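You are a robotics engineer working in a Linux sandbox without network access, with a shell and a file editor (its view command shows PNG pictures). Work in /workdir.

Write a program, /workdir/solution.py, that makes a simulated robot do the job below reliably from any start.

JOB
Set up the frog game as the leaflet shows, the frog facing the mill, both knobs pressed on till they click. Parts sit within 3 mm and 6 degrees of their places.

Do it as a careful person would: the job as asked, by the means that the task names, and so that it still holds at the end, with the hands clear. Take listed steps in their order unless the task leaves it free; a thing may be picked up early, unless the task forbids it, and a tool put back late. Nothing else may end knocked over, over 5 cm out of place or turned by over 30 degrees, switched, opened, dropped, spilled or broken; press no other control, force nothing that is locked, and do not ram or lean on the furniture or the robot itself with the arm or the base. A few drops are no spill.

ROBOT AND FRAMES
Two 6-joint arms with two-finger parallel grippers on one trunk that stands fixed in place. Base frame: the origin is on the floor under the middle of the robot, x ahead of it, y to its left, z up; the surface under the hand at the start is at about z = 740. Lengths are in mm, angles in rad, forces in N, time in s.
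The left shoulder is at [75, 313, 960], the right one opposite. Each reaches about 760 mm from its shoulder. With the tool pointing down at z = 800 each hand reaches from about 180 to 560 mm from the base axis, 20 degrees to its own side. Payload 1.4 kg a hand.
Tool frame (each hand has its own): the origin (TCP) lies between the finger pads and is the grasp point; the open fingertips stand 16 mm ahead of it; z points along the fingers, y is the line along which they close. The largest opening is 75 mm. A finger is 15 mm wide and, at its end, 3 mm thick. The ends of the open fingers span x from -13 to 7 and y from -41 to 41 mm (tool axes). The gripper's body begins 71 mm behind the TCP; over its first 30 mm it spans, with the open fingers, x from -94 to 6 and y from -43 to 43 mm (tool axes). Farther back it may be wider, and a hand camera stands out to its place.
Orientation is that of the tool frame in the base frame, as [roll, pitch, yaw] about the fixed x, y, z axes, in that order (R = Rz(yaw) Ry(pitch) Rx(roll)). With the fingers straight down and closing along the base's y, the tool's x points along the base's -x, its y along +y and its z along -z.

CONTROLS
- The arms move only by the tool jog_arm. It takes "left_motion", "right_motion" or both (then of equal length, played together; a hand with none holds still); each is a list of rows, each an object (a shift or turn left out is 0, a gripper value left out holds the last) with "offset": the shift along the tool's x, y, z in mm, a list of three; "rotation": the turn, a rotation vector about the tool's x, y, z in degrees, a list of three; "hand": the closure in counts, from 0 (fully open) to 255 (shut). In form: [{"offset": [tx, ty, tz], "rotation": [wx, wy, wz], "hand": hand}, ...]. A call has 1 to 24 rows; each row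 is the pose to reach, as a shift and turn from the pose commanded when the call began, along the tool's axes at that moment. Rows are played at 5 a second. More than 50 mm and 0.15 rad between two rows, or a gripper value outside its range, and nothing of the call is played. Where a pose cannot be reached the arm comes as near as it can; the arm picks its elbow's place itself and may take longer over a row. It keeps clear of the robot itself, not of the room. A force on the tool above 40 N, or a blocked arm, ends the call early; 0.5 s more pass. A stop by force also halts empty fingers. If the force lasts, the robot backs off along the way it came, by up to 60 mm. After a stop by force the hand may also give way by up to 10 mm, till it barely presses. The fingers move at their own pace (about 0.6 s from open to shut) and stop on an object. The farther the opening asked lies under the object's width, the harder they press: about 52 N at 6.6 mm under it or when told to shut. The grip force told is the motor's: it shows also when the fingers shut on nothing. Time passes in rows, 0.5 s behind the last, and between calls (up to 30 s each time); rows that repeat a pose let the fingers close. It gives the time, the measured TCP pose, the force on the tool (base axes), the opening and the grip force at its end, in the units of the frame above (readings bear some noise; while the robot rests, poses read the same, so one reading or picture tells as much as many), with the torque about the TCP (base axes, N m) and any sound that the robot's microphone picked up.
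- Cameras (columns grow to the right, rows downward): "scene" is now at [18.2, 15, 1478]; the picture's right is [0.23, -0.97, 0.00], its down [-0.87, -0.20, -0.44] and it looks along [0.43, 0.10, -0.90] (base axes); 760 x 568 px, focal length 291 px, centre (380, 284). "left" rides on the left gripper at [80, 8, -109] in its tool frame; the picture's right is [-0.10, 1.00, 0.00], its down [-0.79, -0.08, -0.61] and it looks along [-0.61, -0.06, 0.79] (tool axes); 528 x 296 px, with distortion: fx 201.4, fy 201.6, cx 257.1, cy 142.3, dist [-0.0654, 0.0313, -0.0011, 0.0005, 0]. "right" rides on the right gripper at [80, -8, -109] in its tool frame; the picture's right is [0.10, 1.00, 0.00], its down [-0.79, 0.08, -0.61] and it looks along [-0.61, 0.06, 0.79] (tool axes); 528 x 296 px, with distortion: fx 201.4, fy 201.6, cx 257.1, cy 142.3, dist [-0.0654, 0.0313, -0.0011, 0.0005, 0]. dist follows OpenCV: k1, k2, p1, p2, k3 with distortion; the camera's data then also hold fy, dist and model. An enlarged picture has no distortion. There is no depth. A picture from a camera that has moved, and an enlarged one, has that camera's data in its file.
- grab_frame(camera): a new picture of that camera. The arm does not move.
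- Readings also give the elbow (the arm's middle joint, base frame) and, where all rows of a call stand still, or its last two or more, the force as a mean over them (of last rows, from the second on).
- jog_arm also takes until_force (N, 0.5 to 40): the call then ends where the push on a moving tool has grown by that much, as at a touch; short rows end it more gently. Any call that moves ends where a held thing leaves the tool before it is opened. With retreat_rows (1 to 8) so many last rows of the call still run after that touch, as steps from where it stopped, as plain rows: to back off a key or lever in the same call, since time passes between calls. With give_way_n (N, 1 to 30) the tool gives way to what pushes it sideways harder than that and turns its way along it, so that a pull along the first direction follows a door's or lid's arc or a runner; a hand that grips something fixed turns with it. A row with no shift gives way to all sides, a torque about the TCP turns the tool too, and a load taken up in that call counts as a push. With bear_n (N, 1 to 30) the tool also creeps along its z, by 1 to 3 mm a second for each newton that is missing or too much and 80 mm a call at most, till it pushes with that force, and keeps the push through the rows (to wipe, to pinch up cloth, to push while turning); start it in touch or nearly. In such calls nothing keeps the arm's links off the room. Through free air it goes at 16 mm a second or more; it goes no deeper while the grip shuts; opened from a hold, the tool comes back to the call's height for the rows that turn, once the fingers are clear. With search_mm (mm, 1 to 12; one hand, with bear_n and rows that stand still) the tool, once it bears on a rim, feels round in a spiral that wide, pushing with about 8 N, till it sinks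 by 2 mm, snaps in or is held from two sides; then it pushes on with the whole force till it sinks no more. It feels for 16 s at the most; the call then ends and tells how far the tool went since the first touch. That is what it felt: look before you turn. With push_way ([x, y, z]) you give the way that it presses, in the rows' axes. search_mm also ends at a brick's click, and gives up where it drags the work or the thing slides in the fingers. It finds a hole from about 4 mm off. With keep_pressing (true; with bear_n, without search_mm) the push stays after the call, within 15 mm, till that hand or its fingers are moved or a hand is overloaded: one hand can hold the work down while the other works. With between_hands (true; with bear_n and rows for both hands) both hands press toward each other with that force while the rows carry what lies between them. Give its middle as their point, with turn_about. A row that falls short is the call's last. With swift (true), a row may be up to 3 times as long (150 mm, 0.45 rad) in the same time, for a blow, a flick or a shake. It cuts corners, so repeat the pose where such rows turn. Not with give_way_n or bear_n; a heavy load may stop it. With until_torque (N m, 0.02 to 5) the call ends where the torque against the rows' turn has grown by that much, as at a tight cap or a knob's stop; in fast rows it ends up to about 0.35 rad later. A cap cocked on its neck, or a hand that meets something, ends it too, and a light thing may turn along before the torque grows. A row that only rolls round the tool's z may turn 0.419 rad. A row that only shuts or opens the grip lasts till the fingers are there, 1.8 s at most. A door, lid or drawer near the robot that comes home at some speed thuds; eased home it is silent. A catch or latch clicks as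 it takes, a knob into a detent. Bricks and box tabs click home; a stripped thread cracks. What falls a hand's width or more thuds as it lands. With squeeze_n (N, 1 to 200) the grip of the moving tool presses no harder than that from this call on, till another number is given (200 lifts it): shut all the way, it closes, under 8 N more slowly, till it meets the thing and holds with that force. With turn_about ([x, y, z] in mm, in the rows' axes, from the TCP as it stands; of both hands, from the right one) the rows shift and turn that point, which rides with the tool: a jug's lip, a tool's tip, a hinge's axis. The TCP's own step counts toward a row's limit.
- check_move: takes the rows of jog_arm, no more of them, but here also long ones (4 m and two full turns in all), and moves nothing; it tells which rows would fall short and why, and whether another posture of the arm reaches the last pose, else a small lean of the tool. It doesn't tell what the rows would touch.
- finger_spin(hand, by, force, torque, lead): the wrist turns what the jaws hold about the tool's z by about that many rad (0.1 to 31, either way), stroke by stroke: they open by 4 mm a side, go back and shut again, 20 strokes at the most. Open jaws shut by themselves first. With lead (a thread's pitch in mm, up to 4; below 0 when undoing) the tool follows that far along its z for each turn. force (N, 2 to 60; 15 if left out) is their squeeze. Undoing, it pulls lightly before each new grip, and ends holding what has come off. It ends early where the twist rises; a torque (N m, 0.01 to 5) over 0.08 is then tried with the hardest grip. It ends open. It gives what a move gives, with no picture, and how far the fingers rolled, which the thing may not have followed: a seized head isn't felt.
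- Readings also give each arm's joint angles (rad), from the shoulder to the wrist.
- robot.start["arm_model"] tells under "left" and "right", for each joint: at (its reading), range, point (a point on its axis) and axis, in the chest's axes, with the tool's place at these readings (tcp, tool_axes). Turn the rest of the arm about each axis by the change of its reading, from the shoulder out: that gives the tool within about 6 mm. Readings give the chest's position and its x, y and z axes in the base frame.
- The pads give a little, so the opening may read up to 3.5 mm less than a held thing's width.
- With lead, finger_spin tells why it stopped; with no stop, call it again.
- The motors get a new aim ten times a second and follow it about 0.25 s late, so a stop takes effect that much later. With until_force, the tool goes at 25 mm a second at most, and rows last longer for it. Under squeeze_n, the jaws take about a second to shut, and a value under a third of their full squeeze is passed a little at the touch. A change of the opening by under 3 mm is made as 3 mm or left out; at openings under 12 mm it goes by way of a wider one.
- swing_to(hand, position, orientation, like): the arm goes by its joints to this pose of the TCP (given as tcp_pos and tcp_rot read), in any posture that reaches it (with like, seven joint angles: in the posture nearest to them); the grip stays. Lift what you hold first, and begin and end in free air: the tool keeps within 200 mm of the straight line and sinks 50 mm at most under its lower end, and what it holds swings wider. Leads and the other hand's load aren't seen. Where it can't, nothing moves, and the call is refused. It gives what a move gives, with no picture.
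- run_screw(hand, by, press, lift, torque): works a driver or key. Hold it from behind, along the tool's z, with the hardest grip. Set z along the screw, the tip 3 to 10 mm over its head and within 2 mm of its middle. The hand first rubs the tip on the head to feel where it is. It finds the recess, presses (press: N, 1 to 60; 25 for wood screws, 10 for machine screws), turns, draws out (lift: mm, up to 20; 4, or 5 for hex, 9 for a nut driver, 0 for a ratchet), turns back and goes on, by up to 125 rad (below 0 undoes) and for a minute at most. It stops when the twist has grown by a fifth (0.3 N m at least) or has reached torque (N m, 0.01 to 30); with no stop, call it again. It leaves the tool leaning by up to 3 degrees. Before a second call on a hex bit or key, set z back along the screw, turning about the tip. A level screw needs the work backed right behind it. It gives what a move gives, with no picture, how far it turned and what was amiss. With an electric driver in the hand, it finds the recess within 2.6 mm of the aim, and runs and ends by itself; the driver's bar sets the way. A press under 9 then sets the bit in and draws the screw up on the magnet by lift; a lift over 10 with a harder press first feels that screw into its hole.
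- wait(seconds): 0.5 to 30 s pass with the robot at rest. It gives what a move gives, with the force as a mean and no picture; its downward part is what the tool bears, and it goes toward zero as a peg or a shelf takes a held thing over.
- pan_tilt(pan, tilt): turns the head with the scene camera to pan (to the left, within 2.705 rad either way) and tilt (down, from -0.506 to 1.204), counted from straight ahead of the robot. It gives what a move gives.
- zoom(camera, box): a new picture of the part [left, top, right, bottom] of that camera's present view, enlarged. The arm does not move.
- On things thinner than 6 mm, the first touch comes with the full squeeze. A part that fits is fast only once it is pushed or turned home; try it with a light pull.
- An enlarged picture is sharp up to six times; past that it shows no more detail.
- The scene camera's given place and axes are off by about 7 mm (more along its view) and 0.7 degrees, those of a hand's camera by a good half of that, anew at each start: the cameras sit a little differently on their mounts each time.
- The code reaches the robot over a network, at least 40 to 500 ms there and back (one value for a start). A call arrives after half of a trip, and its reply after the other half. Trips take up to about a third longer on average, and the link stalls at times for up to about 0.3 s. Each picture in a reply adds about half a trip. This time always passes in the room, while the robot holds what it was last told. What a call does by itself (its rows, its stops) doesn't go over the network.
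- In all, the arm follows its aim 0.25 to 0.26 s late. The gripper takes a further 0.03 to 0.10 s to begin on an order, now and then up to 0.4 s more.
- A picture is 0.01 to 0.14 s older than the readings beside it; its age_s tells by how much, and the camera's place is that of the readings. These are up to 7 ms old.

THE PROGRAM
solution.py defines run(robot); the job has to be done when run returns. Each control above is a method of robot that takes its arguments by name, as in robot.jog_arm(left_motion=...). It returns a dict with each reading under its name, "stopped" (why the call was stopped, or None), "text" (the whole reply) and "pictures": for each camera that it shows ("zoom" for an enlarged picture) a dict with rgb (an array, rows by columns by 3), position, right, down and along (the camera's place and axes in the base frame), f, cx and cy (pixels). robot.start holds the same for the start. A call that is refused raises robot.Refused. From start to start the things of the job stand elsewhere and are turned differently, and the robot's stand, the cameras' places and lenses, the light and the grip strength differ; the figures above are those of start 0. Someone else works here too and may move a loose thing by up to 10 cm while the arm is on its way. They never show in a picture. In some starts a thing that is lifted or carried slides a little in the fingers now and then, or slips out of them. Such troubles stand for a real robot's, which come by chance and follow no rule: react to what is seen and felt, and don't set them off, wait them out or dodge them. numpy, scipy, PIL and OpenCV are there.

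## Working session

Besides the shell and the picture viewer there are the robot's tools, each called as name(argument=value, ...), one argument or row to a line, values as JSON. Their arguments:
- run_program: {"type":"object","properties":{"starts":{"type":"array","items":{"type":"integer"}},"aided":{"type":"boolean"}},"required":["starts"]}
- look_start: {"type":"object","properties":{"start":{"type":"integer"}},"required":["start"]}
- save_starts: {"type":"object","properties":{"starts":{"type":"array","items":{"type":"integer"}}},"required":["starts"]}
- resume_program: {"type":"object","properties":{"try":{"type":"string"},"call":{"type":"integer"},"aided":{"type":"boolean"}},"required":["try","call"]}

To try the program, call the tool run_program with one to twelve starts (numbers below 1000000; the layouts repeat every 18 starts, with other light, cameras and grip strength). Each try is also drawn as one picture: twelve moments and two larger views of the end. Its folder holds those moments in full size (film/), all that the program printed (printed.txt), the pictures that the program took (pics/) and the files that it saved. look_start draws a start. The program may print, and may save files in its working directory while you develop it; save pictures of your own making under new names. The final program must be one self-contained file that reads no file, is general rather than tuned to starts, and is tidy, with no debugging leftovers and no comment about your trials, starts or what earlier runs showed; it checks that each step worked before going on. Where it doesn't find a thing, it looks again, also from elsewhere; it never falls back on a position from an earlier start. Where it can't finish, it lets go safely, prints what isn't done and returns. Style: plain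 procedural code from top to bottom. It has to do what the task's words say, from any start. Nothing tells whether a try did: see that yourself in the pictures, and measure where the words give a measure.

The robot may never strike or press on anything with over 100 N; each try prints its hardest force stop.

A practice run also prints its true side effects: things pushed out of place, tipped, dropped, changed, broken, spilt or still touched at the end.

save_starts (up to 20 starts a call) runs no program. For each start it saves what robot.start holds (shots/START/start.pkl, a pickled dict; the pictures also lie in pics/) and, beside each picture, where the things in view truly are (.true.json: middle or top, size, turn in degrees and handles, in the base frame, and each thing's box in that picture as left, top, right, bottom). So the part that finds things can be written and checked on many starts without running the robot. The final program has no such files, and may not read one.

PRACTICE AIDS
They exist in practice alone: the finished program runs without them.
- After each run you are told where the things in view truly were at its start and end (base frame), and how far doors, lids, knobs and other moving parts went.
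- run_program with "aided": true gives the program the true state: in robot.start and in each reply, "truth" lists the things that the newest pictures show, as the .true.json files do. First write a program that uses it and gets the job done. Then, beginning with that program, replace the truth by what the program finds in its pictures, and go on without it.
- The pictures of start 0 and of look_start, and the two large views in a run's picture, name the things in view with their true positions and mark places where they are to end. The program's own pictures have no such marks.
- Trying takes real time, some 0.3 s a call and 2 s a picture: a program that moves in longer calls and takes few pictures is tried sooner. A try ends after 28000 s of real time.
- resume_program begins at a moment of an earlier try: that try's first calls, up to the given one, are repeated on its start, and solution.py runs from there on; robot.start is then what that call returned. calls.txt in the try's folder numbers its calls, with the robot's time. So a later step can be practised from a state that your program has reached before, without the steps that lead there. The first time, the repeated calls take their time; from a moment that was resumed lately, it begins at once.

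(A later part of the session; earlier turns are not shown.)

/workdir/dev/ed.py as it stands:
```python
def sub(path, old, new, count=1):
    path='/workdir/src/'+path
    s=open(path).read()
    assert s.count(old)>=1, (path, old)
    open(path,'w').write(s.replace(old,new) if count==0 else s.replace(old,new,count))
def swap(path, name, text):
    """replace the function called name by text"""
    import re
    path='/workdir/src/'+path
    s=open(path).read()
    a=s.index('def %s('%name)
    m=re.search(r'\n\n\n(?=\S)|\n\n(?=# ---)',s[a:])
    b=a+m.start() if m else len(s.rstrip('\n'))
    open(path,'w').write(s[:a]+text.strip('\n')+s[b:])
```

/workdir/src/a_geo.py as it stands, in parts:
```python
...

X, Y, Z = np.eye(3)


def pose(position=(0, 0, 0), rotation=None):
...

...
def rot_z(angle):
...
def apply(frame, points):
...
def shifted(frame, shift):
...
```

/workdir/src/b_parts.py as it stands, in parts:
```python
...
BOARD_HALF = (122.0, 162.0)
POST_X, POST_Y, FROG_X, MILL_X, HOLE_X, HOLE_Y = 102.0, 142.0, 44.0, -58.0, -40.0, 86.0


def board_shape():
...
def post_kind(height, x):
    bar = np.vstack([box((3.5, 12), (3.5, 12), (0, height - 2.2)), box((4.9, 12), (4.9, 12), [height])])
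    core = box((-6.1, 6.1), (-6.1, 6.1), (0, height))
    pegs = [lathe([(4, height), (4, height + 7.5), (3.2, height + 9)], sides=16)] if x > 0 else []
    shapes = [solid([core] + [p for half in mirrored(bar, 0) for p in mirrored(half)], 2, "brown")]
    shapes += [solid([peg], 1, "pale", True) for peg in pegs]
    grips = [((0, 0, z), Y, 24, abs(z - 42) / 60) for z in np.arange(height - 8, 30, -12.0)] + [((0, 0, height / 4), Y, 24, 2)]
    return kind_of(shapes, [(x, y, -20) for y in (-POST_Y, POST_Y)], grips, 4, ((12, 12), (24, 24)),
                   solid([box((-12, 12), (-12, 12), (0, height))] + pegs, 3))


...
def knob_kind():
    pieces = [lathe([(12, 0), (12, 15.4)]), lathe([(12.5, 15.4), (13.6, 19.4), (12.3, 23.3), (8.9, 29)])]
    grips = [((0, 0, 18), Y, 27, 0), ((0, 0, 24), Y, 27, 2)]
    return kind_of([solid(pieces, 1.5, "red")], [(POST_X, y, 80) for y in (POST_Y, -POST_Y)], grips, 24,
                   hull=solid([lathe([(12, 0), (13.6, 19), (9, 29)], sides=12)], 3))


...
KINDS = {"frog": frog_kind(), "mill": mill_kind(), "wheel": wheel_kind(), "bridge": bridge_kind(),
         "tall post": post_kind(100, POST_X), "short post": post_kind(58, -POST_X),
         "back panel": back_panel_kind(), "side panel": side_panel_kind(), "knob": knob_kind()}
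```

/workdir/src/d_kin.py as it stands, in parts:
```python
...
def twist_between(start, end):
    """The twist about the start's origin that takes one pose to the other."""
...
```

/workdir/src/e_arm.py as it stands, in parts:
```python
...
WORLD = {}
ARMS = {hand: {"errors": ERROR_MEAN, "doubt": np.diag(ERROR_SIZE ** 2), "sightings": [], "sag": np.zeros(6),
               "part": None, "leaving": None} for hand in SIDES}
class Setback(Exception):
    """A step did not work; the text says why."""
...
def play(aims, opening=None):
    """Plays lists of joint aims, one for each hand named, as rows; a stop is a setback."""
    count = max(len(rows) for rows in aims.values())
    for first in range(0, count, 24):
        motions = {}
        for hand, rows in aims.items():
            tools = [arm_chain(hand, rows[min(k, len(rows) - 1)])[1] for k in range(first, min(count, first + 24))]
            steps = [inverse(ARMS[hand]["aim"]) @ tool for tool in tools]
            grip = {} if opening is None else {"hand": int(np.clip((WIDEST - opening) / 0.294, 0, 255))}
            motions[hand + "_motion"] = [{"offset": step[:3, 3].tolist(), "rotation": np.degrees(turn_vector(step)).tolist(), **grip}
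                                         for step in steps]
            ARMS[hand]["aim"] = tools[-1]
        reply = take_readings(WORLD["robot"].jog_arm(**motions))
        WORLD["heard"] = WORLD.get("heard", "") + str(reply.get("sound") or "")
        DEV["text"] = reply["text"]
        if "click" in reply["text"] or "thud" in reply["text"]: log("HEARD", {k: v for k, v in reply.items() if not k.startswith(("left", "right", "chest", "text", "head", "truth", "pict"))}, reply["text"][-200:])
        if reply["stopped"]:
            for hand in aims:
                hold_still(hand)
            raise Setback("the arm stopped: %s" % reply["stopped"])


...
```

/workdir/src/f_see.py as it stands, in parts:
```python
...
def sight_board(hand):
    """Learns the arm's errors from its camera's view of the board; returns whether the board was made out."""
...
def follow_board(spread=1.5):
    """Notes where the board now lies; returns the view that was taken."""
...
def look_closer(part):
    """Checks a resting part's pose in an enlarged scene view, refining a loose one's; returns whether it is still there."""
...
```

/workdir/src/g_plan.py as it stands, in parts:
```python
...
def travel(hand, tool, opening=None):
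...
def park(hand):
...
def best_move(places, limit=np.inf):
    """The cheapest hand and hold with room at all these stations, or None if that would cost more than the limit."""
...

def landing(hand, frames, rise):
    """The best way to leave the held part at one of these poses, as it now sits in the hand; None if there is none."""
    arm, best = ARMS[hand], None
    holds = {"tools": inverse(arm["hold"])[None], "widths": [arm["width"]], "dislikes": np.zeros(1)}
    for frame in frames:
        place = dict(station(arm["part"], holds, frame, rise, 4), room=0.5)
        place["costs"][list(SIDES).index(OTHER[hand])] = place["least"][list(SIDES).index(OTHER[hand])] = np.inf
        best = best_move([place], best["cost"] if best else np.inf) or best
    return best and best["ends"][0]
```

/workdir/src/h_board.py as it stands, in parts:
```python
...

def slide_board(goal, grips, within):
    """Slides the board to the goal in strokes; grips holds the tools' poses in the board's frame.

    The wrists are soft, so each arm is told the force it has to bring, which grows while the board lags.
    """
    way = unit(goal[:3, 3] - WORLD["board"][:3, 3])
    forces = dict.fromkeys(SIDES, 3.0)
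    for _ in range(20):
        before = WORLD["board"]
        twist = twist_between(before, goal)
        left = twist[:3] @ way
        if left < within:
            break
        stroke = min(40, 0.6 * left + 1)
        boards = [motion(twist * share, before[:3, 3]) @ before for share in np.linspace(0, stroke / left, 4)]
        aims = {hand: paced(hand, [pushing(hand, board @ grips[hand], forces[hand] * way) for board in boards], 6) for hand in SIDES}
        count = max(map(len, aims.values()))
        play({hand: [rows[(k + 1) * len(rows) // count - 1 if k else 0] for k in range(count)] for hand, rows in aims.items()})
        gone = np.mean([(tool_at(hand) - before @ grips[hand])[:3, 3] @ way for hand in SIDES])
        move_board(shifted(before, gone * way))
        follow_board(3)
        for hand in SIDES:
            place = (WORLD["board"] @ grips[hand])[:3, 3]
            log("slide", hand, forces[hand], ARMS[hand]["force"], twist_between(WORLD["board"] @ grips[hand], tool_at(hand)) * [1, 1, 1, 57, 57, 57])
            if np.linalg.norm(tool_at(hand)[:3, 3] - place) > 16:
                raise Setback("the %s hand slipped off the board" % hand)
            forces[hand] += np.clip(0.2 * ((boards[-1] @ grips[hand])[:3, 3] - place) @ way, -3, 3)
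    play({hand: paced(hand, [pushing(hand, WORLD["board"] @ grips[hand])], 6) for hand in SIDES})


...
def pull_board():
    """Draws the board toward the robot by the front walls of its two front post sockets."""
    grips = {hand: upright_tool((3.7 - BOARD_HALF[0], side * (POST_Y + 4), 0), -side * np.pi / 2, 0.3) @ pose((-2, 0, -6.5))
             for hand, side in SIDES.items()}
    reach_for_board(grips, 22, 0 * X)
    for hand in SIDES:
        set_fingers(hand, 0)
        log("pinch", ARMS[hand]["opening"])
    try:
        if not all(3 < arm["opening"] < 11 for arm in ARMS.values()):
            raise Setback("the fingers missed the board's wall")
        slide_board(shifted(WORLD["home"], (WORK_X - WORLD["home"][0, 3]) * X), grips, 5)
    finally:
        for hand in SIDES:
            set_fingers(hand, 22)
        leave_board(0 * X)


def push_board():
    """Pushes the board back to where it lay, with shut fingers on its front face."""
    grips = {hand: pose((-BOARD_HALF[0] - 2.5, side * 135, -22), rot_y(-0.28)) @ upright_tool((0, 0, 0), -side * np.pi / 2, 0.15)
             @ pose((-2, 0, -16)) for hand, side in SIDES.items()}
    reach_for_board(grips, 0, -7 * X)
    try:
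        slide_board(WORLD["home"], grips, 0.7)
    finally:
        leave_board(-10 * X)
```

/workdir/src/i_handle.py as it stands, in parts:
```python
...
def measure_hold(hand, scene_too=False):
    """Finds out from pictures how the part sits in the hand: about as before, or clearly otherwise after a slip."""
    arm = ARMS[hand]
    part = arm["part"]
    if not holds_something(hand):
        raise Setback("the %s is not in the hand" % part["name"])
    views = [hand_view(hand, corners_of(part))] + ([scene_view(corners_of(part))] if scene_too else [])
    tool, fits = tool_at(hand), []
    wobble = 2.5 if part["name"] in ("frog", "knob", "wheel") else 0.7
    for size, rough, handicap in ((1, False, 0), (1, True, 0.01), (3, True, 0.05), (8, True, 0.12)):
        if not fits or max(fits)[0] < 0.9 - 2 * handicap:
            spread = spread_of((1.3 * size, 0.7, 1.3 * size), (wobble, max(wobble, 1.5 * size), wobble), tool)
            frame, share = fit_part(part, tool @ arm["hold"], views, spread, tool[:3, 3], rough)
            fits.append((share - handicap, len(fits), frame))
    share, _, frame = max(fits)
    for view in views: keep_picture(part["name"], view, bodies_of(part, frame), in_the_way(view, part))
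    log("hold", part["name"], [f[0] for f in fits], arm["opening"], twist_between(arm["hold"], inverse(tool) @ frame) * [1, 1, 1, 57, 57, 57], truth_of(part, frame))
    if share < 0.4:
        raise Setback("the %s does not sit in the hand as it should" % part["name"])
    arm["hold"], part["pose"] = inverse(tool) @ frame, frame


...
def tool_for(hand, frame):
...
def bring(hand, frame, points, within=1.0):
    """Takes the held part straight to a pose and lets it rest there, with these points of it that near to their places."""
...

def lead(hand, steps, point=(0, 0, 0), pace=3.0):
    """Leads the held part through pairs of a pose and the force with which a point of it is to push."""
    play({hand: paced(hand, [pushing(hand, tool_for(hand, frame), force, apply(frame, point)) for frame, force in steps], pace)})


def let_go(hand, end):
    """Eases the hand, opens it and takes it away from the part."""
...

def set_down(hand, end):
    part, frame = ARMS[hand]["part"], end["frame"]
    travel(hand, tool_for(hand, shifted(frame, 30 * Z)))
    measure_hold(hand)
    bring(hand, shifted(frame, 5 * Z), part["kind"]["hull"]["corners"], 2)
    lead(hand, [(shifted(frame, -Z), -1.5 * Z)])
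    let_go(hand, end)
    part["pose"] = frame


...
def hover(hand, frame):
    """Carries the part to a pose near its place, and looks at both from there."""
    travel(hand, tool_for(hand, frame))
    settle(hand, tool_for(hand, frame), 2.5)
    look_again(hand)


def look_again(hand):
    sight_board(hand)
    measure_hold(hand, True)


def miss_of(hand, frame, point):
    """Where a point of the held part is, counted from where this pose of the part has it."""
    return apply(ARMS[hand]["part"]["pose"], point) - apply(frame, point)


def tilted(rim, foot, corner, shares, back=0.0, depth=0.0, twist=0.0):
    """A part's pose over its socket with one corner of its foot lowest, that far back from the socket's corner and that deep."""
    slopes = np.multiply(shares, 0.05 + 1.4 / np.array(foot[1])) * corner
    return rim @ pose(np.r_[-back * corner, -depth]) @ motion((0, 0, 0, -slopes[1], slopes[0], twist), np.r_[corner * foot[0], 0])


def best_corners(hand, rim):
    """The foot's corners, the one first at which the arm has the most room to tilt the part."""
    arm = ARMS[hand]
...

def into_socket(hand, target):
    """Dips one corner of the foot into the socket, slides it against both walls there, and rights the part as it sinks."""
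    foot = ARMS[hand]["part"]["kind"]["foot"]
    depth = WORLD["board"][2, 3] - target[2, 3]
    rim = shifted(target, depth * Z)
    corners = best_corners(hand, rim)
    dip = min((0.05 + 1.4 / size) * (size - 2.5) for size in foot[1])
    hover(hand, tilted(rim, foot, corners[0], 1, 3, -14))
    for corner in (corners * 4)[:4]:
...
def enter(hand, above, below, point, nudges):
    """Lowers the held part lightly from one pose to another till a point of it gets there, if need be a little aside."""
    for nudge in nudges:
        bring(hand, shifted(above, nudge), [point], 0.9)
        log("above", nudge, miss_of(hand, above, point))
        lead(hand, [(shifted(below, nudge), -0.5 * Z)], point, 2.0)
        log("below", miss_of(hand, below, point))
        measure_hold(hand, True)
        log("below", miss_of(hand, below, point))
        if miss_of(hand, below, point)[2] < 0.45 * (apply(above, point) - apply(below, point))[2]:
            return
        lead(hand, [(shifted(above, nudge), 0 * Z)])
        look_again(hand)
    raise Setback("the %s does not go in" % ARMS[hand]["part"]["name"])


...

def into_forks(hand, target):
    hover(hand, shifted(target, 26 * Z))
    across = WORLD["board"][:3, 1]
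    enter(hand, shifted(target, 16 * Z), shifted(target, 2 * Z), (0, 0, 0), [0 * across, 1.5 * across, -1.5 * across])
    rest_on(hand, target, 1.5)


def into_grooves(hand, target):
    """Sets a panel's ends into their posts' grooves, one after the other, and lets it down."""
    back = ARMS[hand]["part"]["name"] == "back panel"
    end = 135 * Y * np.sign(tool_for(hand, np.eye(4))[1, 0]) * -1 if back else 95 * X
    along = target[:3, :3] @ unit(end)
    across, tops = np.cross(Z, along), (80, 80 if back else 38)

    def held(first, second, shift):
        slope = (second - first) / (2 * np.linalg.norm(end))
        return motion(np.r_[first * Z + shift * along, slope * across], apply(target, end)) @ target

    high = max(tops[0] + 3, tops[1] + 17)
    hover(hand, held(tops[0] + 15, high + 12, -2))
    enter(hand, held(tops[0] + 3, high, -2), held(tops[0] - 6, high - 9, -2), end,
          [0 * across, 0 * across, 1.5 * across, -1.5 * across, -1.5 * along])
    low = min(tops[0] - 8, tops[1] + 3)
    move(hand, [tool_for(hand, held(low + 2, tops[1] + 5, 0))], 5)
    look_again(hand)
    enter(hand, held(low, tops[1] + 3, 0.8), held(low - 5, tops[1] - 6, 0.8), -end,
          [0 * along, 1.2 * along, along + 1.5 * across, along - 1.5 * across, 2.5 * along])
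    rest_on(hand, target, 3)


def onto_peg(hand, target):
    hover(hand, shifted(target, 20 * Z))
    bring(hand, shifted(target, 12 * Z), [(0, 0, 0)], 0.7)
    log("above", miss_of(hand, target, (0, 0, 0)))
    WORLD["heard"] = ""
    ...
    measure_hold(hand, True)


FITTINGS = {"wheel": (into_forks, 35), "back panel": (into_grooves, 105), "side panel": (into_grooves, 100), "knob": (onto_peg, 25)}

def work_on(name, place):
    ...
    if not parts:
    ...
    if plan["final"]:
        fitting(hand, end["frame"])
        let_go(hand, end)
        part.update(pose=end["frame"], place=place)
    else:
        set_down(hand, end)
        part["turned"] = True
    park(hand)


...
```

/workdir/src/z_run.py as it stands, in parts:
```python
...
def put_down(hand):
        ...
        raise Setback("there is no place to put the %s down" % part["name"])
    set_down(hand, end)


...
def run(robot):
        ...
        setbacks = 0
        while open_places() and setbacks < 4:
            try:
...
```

```bash
cd /workdir/dev; python - <<'E'
from ed import *
sub('b_parts.py','[(x, y, -20) for y','[(x, y, -POST_DEPTH) for y')
sub('b_parts.py','(POST_X, y, 80)','(POST_X, y, TALL - POST_DEPTH)')
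sub('b_parts.py','post_kind(100, POST_X)','post_kind(TALL, POST_X)')
sub('b_parts.py','post_kind(58, -POST_X)','post_kind(SHORT, -POST_X)')
sub('b_parts.py','''-40.0, 86.0
''','''-40.0, 86.0
TALL, SHORT, POST_DEPTH = 100.0, 58.0, 16.0
''')
sub('a_geo.py','''X, Y, Z = np.eye(3)
''','''X, Y, Z = np.eye(3)
ORIGIN = np.zeros(3)
''')
sub('h_board.py','def slide_board(goal, grips, within):','def slide_board(goal, grips):')
sub('h_board.py','''which grows while the board lags.
''','''which grows while the board lags.
    The board sticks when it is nudged, so all strokes are long ones.
''')
sub('h_board.py','if left < within:','if left < 5:')
sub('h_board.py','''        stroke = min(40, 0.6 * left + 1)
''','')
sub('h_board.py','np.linspace(0, stroke / left, 4)','np.linspace(0, 1 / np.ceil(left / 50), 4)')
sub('h_board.py','grips, 5)','grips)')
sub('h_board.py','grips, 0.7)','grips)')
sub('h_board.py','range(20)','range(12)')
sub('e_arm.py','''str(reply.get("sound") or "")''','''str(reply.get("heard") or "")''')
s=open('/workdir/src/e_arm.py').read()
a=s.index('        DEV["text"]'); b=s.index('        if reply["stopped"]:')
open('/workdir/src/e_arm.py','w').write(s[:a]+'        if reply.get("heard"): log("HEARD", reply["heard"])\n'+s[b:])
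swap('i_handle.py','look_again','''
def look_again(hand):
    sight_board(hand)
    measure_hold(hand, True)


def poise(hand, frame, points, within=1.0):
    """Lets the held part rest at a pose, and checks by sight that it has not slid in the fingers meanwhile."""
    arm = ARMS[hand]
    for _ in range(4):
        if not landing(hand, [arm["target"]], arm["rise"]):
            raise Setback("the %s sits askew in the hand" % arm["part"]["name"])
        bring(hand, frame, points, within)
        before = apply(arm["hold"], points)
        measure_hold(hand, True)
        if np.linalg.norm(apply(arm["hold"], points) - before, axis=1).max() < 1.8:
            return
''')
sub('i_handle.py','def miss_of(hand, frame, point):','def miss_of(hand, frame, point=ORIGIN):')
sub('i_handle.py','def lead(hand, steps, point=(0, 0, 0), pace=3.0):','def lead(hand, steps, point=ORIGIN, pace=3.0):')
swap('i_handle.py','into_socket','''
def sink(hand, target, step, force, wiggle):
    """Lets the held part down to its place in steps, so that it never pushes hard; returns whether it got there."""
    height, stuck = miss_of(hand, target)[2], 0
    while stuck < 2 and (height > 0.8 or stuck == 0):
        frame = shifted(target, max(0, height - step) * Z)
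        twists = (wiggle, -wiggle, 0) if stuck else (0,)
        lead(hand, [(frame @ pose(rotation=rot_z(twist)), -force * (1 + stuck) * Z) for twist in twists], pace=4)
        before, height = height, miss_of(hand, target)[2]
        log("sink", miss_of(hand, target), np.degrees(twist_between(target, ARMS[hand]["part"]["pose"])[3:]), ARMS[hand]["force"])
        stuck = stuck + 1 if before - height < 1.2 or height < 0.8 else 0
    lead(hand, [(shifted(target, max(0, height) * Z), -0.7 * Z)])
    measure_hold(hand, True)
    log("rests", miss_of(hand, target), np.degrees(twist_between(target, ARMS[hand]["part"]["pose"])[3:]))
    return miss_of(hand, target)[2] < 3


def into_socket(hand, target):
    """Dips one corner of the foot into the socket, slides it against both walls there, and rights the part as it sinks."""
    foot = ARMS[hand]["part"]["kind"]["foot"]
    rim = shifted(target, (WORLD["board"][2, 3] - target[2, 3]) * Z)
    corners = best_corners(hand, rim)
    dip = min((0.05 + 1.4 / size) * (size - 2.5) for size in foot[1])
    hover(hand, tilted(rim, foot, corners[0], 1, 3, -14))
    for corner in (corners * 4)[:4]:
        point, walls, away = np.r_[corner * foot[0], 0], rim[:3, :2] * corner, -0.025 * corner[0] * corner[1]
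        poise(hand, tilted(rim, foot, corner, 1, 3, -4), [point, -point])
        log("dip", corner, miss_of(hand, rim, point))
        lead(hand, [(tilted(rim, foot, corner, 1, 3, dip), force) for force in (0 * Z, -0.8 * Z)])
        log("dipped", miss_of(hand, rim, point))
        # Each step: the shares of the tilt, how much deeper, the twist, and the pushes toward both walls and down.
        into_corner = [(1, 0, 0, 2.6, 0.5, 0.8), (1, 0, 0, 0.8, 2.6, 0.8), (1, 0.5, 0, 2.4, 0.8, 1.2), (1, 2, 0, 0.8, 0.8, 2)]
        along_wall = [((1, 0), 0, away, 0.3, 0.7, 1), ((1, 0), 1, away, 0.3, 0.3, 1.5), ((1, 0), 1, -away, 1.5, 0.3, 1.5), ((1, 0), 2, 0, 0.7, 0, 2)]
        for steps in (into_corner, along_wall):
            depth = max(dip - 1, -miss_of(hand, rim, point)[2])
            if steps is into_corner or depth < dip + 2.5 or foot[1][1] < 2 * foot[0][1]:
                lead(hand, [(tilted(rim, foot, corner, shares, 0, depth + deeper, twist), walls @ push - down * Z)
                            for shares, deeper, twist, *push, down in steps], point)
                log("slid", miss_of(hand, rim, point), np.degrees(twist_between(rim, ARMS[hand]["part"]["pose"])[3:]))
        if sink(hand, target, 3.5, 2.5, 0.03):
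            return
        lead(hand, [(ARMS[hand]["part"]["pose"], 0 * Z), (shifted(rim, 8 * Z), 0 * Z)], pace=5)
        look_again(hand)
    raise Setback("the %s does not go into its socket" % ARMS[hand]["part"]["name"])
''')
sub('i_handle.py','''        bring(hand, shifted(above, nudge), [point], 0.9)''','''        poise(hand, shifted(above, nudge), [point], 0.9)''')
swap('i_handle.py','rest_on','''
def rest_on(hand, target, step, force):
    if not sink(hand, target, step, force, 0.01):
        raise Setback("the %s does not go all the way down" % ARMS[hand]["part"]["name"])
''')
swap('i_handle.py','into_forks','''
def into_forks(hand, target):
    hover(hand, shifted(target, 28 * Z))
    across = WORLD["board"][:3, 1]
    enter(hand, shifted(target, 18 * Z), shifted(target, 7 * Z), ORIGIN, [0 * across, 0 * across, 1.5 * across, -1.5 * across])
    rest_on(hand, target, 4, 1)
''')
sub('i_handle.py','(80, 80 if back else 38)','np.array([TALL, TALL if back else SHORT]) - POST_DEPTH')
sub('i_handle.py','rest_on(hand, target, 3)','rest_on(hand, target, 10, 1.5)')
sub('i_handle.py','''    bring(hand, shifted(target, 12 * Z), [(0, 0, 0)], 0.7)''','''    poise(hand, shifted(target, 12 * Z), [ORIGIN], 0.7)''')
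sub('i_handle.py','''(into_grooves, 105), "side panel": (into_grooves, 100)''','''(into_grooves, 108), "side panel": (into_grooves, 102)''')
sub('i_handle.py','''        fitting(hand, end["frame"])
        let_go(hand, end)
        part.update(pose=end["frame"], place=place)
    else:
        set_down(hand, end)
        part["turned"] = True
    park(hand)
''','''        ARMS[hand].update(target=end["frame"], rise=rise)
        fitting(hand, end["frame"])
        let_go(hand, landing(hand, [end["frame"]], 0) or end)
        part.update(pose=end["frame"], place=place)
    else:
        set_down(hand, end)
        part["turned"] = True
    park(hand)
    follow_board()
    if not look_closer(part):
        part.update(pose=None, place=None)
''')
sub('g_plan.py','''def landing(hand, frames, rise):''','''def landing(hand, frames, rise, twins=True):''')
sub('g_plan.py','''        best = best_move([place], best''','''        if not twins:
            place["costs"][..., 1:] = np.inf
            place["least"] = place["costs"][..., 0].copy()
        best = best_move([place], best''')
sub('i_handle.py','''landing(hand, [arm["target"]], arm["rise"])''','''landing(hand, [arm["target"]], arm["rise"], False)''')
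sub('i_handle.py','''landing(hand, [end["frame"]], 0) or end''','''landing(hand, [end["frame"]], 0, False) or end''')
sub('i_handle.py','''    travel(hand, tool_for(hand, shifted(frame, 30 * Z)))
    measure_hold(hand)
''','''    travel(hand, tool_for(hand, shifted(frame, 30 * Z)))
    if sure:
        measure_hold(hand)
''')
sub('i_handle.py','def set_down(hand, end):','def set_down(hand, end, sure=True):')
sub('z_run.py','    set_down(hand, end)','    set_down(hand, end, False)')
sub('i_handle.py','(8, True, 0.12)','(10, True, 0.1)')
sub('z_run.py','setbacks < 4','setbacks < 5')
E
cd ..; sh dev/build.sh
```

```text
1938 solution.py
```

run_program(
  starts=[3,5,0],
  aided=true,
)

```text
start 3: the program ran to its end; ended at 993 s after 876 calls; force stops 0; side effects: none; picture: runs/014_start3/film.png
truly, at the start (base frame, mm): tall post middle [766.0, 260.0, 794.0], turned -87.0 degrees; short post middle [494.0, 357.0, 769.0], turned -112.0 degrees; tall post middle [565.0, 352.0, 794.0], turned -70.0 degrees; short post middle [306.0, 268.0, 769.0], turned -114.0 degrees; back panel middle [540.0, 310.0, 792.0], turned 0.0 degrees; side panel middle [540.0, 260.0, 784.0], turned 0.0 degrees; side panel middle [540.0, 210.0, 784.0], turned 0.0 degrees; cast frog middle [636.0, -280.0, 773.0], turned -99.0 degrees; mill frame middle [503.0, -255.0, 763.0], turned -129.0 degrees; paddle wheel middle [326.0, -151.0, 753.0], turned -58.0 degrees; bridge middle [613.0, -382.0, 767.0], turned -116.0 degrees; bridge middle [516.0, -346.0, 767.0], turned -117.0 degrees; post knob middle [398.0, -359.0, 754.0], turned -114.0 degrees; post knob middle [310.0, -398.0, 754.0], turned -98.0 degrees
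truly, at the end (base frame, mm): tall post middle [653.0, -156.0, 812.0], turned -179.0 degrees; short post middle [449.0, -156.0, 787.0], turned 0.0 degrees; tall post middle [652.0, 129.0, 812.0], turned -180.0 degrees; short post middle [448.0, 128.0, 787.0], turned -180.0 degrees; back panel middle [652.0, -14.0, 821.0], turned -90.0 degrees; side panel middle [540.0, 260.0, 784.0], turned 0.0 degrees; side panel middle [556.0, 210.0, 784.0], turned 0.0 degrees; cast frog middle [590.0, -14.0, 798.0], turned -90.0 degrees; mill frame middle [492.0, -14.0, 788.0], turned -90.0 degrees; paddle wheel middle [493.0, -13.0, 799.0], turned 90.0 degrees; bridge middle [511.0, -101.0, 792.0], turned -90.0 degrees; bridge middle [510.0, 71.0, 792.0], turned -89.0 degrees; post knob middle [398.0, -359.0, 754.0], turned -114.0 degrees; post knob middle [310.0, -398.0, 754.0], turned -98.0 degrees

start 5: the program ran to its end; ended at 826 s after 719 calls; force stops 0; side effects: frog side2 is still touched; picture: runs/014_start5/film.png
truly, at the start (base frame, mm): tall post middle [681.0, 415.0, 794.0], turned -108.0 degrees; short post middle [497.0, 376.0, 769.0], turned -115.0 degrees; tall post middle [678.0, 361.0, 794.0], turned -113.0 degrees; short post middle [330.0, 342.0, 769.0], turned -121.0 degrees; back panel middle [540.0, 310.0, 792.0], turned 0.0 degrees; side panel middle [540.0, 260.0, 784.0], turned 0.0 degrees; side panel middle [540.0, 210.0, 784.0], turned 0.0 degrees; cast frog middle [673.0, -249.0, 773.0], turned -85.0 degrees; mill frame middle [562.0, -241.0, 763.0], turned -83.0 degrees; paddle wheel middle [453.0, -271.0, 753.0], turned -57.0 degrees; bridge middle [597.0, -348.0, 767.0], turned -103.0 degrees; bridge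 middle [503.0, -427.0, 767.0], turned -116.0 degrees; post knob middle [460.0, -348.0, 754.0], turned -98.0 degrees; post knob middle [332.0, -378.0, 754.0], turned -57.0 degrees
truly, at the end (base frame, mm): tall post middle [479.0, 128.0, 812.0], turned -91.0 degrees; short post middle [275.0, 127.0, 787.0], turned 90.0 degrees; tall post middle [480.0, -156.0, 812.0], turned -179.0 degrees; short post middle [276.0, -157.0, 787.0], turned 179.0 degrees; back panel middle [479.0, -14.0, 821.0], turned -90.0 degrees; side panel middle [376.0, 128.0, 813.0], turned 0.0 degrees; side panel middle [378.0, -157.0, 910.0], turned 0.0 degrees; cast frog middle [417.0, -14.0, 798.0], turned -91.0 degrees; mill frame middle [319.0, -14.0, 788.0], turned -90.0 degrees; paddle wheel middle [320.0, -13.0, 799.0], turned 91.0 degrees; bridge middle [337.0, 72.0, 792.0], turned -90.0 degrees; bridge middle [338.0, -100.0, 792.0], turned -90.0 degrees; post knob middle [479.0, 128.0, 871.0], turned -111.0 degrees; post knob middle [332.0, -378.0, 754.0], turned -57.0 degrees; game board middle [378.0, -14.0, 757.0], turned -90.0 degrees

start 0: the program ran to its end; ended at 1154 s after 948 calls; force stops 1, the hardest at 42 N; side effects: frog tall1 is still touched; frog knob2 is still touched; picture: runs/014_start0/film.png
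truly, at the start (base frame, mm): tall post middle [511.0, 350.0, 794.0], turned -93.0 degrees; short post middle [396.0, 269.0, 769.0], turned -63.0 degrees; tall post middle [574.0, 432.0, 794.0], turned -84.0 degrees; short post middle [378.0, 405.0, 769.0], turned -110.0 degrees; back panel middle [540.0, 310.0, 792.0], turned 0.0 degrees; side panel middle [540.0, 260.0, 784.0], turned 0.0 degrees; side panel middle [540.0, 210.0, 784.0], turned 0.0 degrees; cast frog middle [655.0, -268.0, 773.0], turned -99.0 degrees; mill frame middle [560.0, -236.0, 763.0], turned -128.0 degrees; paddle wheel middle [446.0, -243.0, 753.0], turned -56.0 degrees; bridge middle [603.0, -369.0, 767.0], turned -104.0 degrees; bridge middle [496.0, -341.0, 767.0], turned -119.0 degrees; post knob middle [375.0, -271.0, 754.0], turned -117.0 degrees; post knob middle [387.0, -341.0, 754.0], turned -69.0 degrees
truly, at the end (base frame, mm): tall post middle [477.0, -154.0, 832.0], turned -115.0 degrees; short post middle [271.0, -155.0, 787.0], turned 180.0 degrees; tall post middle [476.0, 130.0, 813.0], turned -90.0 degrees; short post middle [271.0, 129.0, 787.0], turned -180.0 degrees; back panel middle [479.0, -10.0, 823.0], turned -89.0 degrees; side panel middle [374.0, 130.0, 813.0], turned 0.0 degrees; side panel middle [372.0, -168.0, 813.0], turned -8.0 degrees; cast frog middle [413.0, -13.0, 798.0], turned -90.0 degrees; mill frame middle [316.0, -13.0, 788.0], turned -90.0 degrees; paddle wheel middle [316.0, -12.0, 799.0], turned 90.0 degrees; bridge middle [334.0, -99.0, 792.0], turned -90.0 degrees; bridge middle [334.0, 73.0, 792.0], turned -90.0 degrees; post knob middle [476.0, 131.0, 872.0], turned -27.0 degrees; post knob middle [477.0, -152.0, 890.0], turned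 68.0 degrees; game board middle [374.0, -13.0, 757.0], turned -90.0 degrees; leaflet middle [844.0, -50.0, 873.0], turned -87.0 degrees
```

```bash
cd /workdir; wc -l src/*.py; ls dev; ls runs | tail -20
```

```text
  164 src/a_geo.py
  139 src/b_parts.py
  225 src/c_vis.py
  125 src/d_kin.py
  123 src/e_arm.py
  355 src/f_see.py
  238 src/g_plan.py
  125 src/h_board.py
  307 src/i_handle.py
   73 src/y_dev.py
   64 src/z_run.py
 1938 total
b0.py
build.sh
cal.pkl
cal1.py
e1.py
e2.py
e3.py
ed.py
errs.pkl
f2.py
g0.py
g1.py
g2.py
g3.py
g4.py
g5.py
j0.py
j1.py
k0.py
k1.py
kin.py
l0.py
lg.sh
lib.py
looks.py
m.png
mont.py
mv0.py
o1.txt
o2.txt
old_kin.py
p0.py
p1.py
q0.py
sf.py
slips.py
t0.py
v0.py
v1.py
004_start1
005_start1
006_start1
006_start2
006_start3
007_start1
008_start1
009_start1
009_start3
010_start0
010_start1
011_start0
011_start3
012_start0
012_start12
012_start3
013_start0
014_start0
014_start3
014_start5
```

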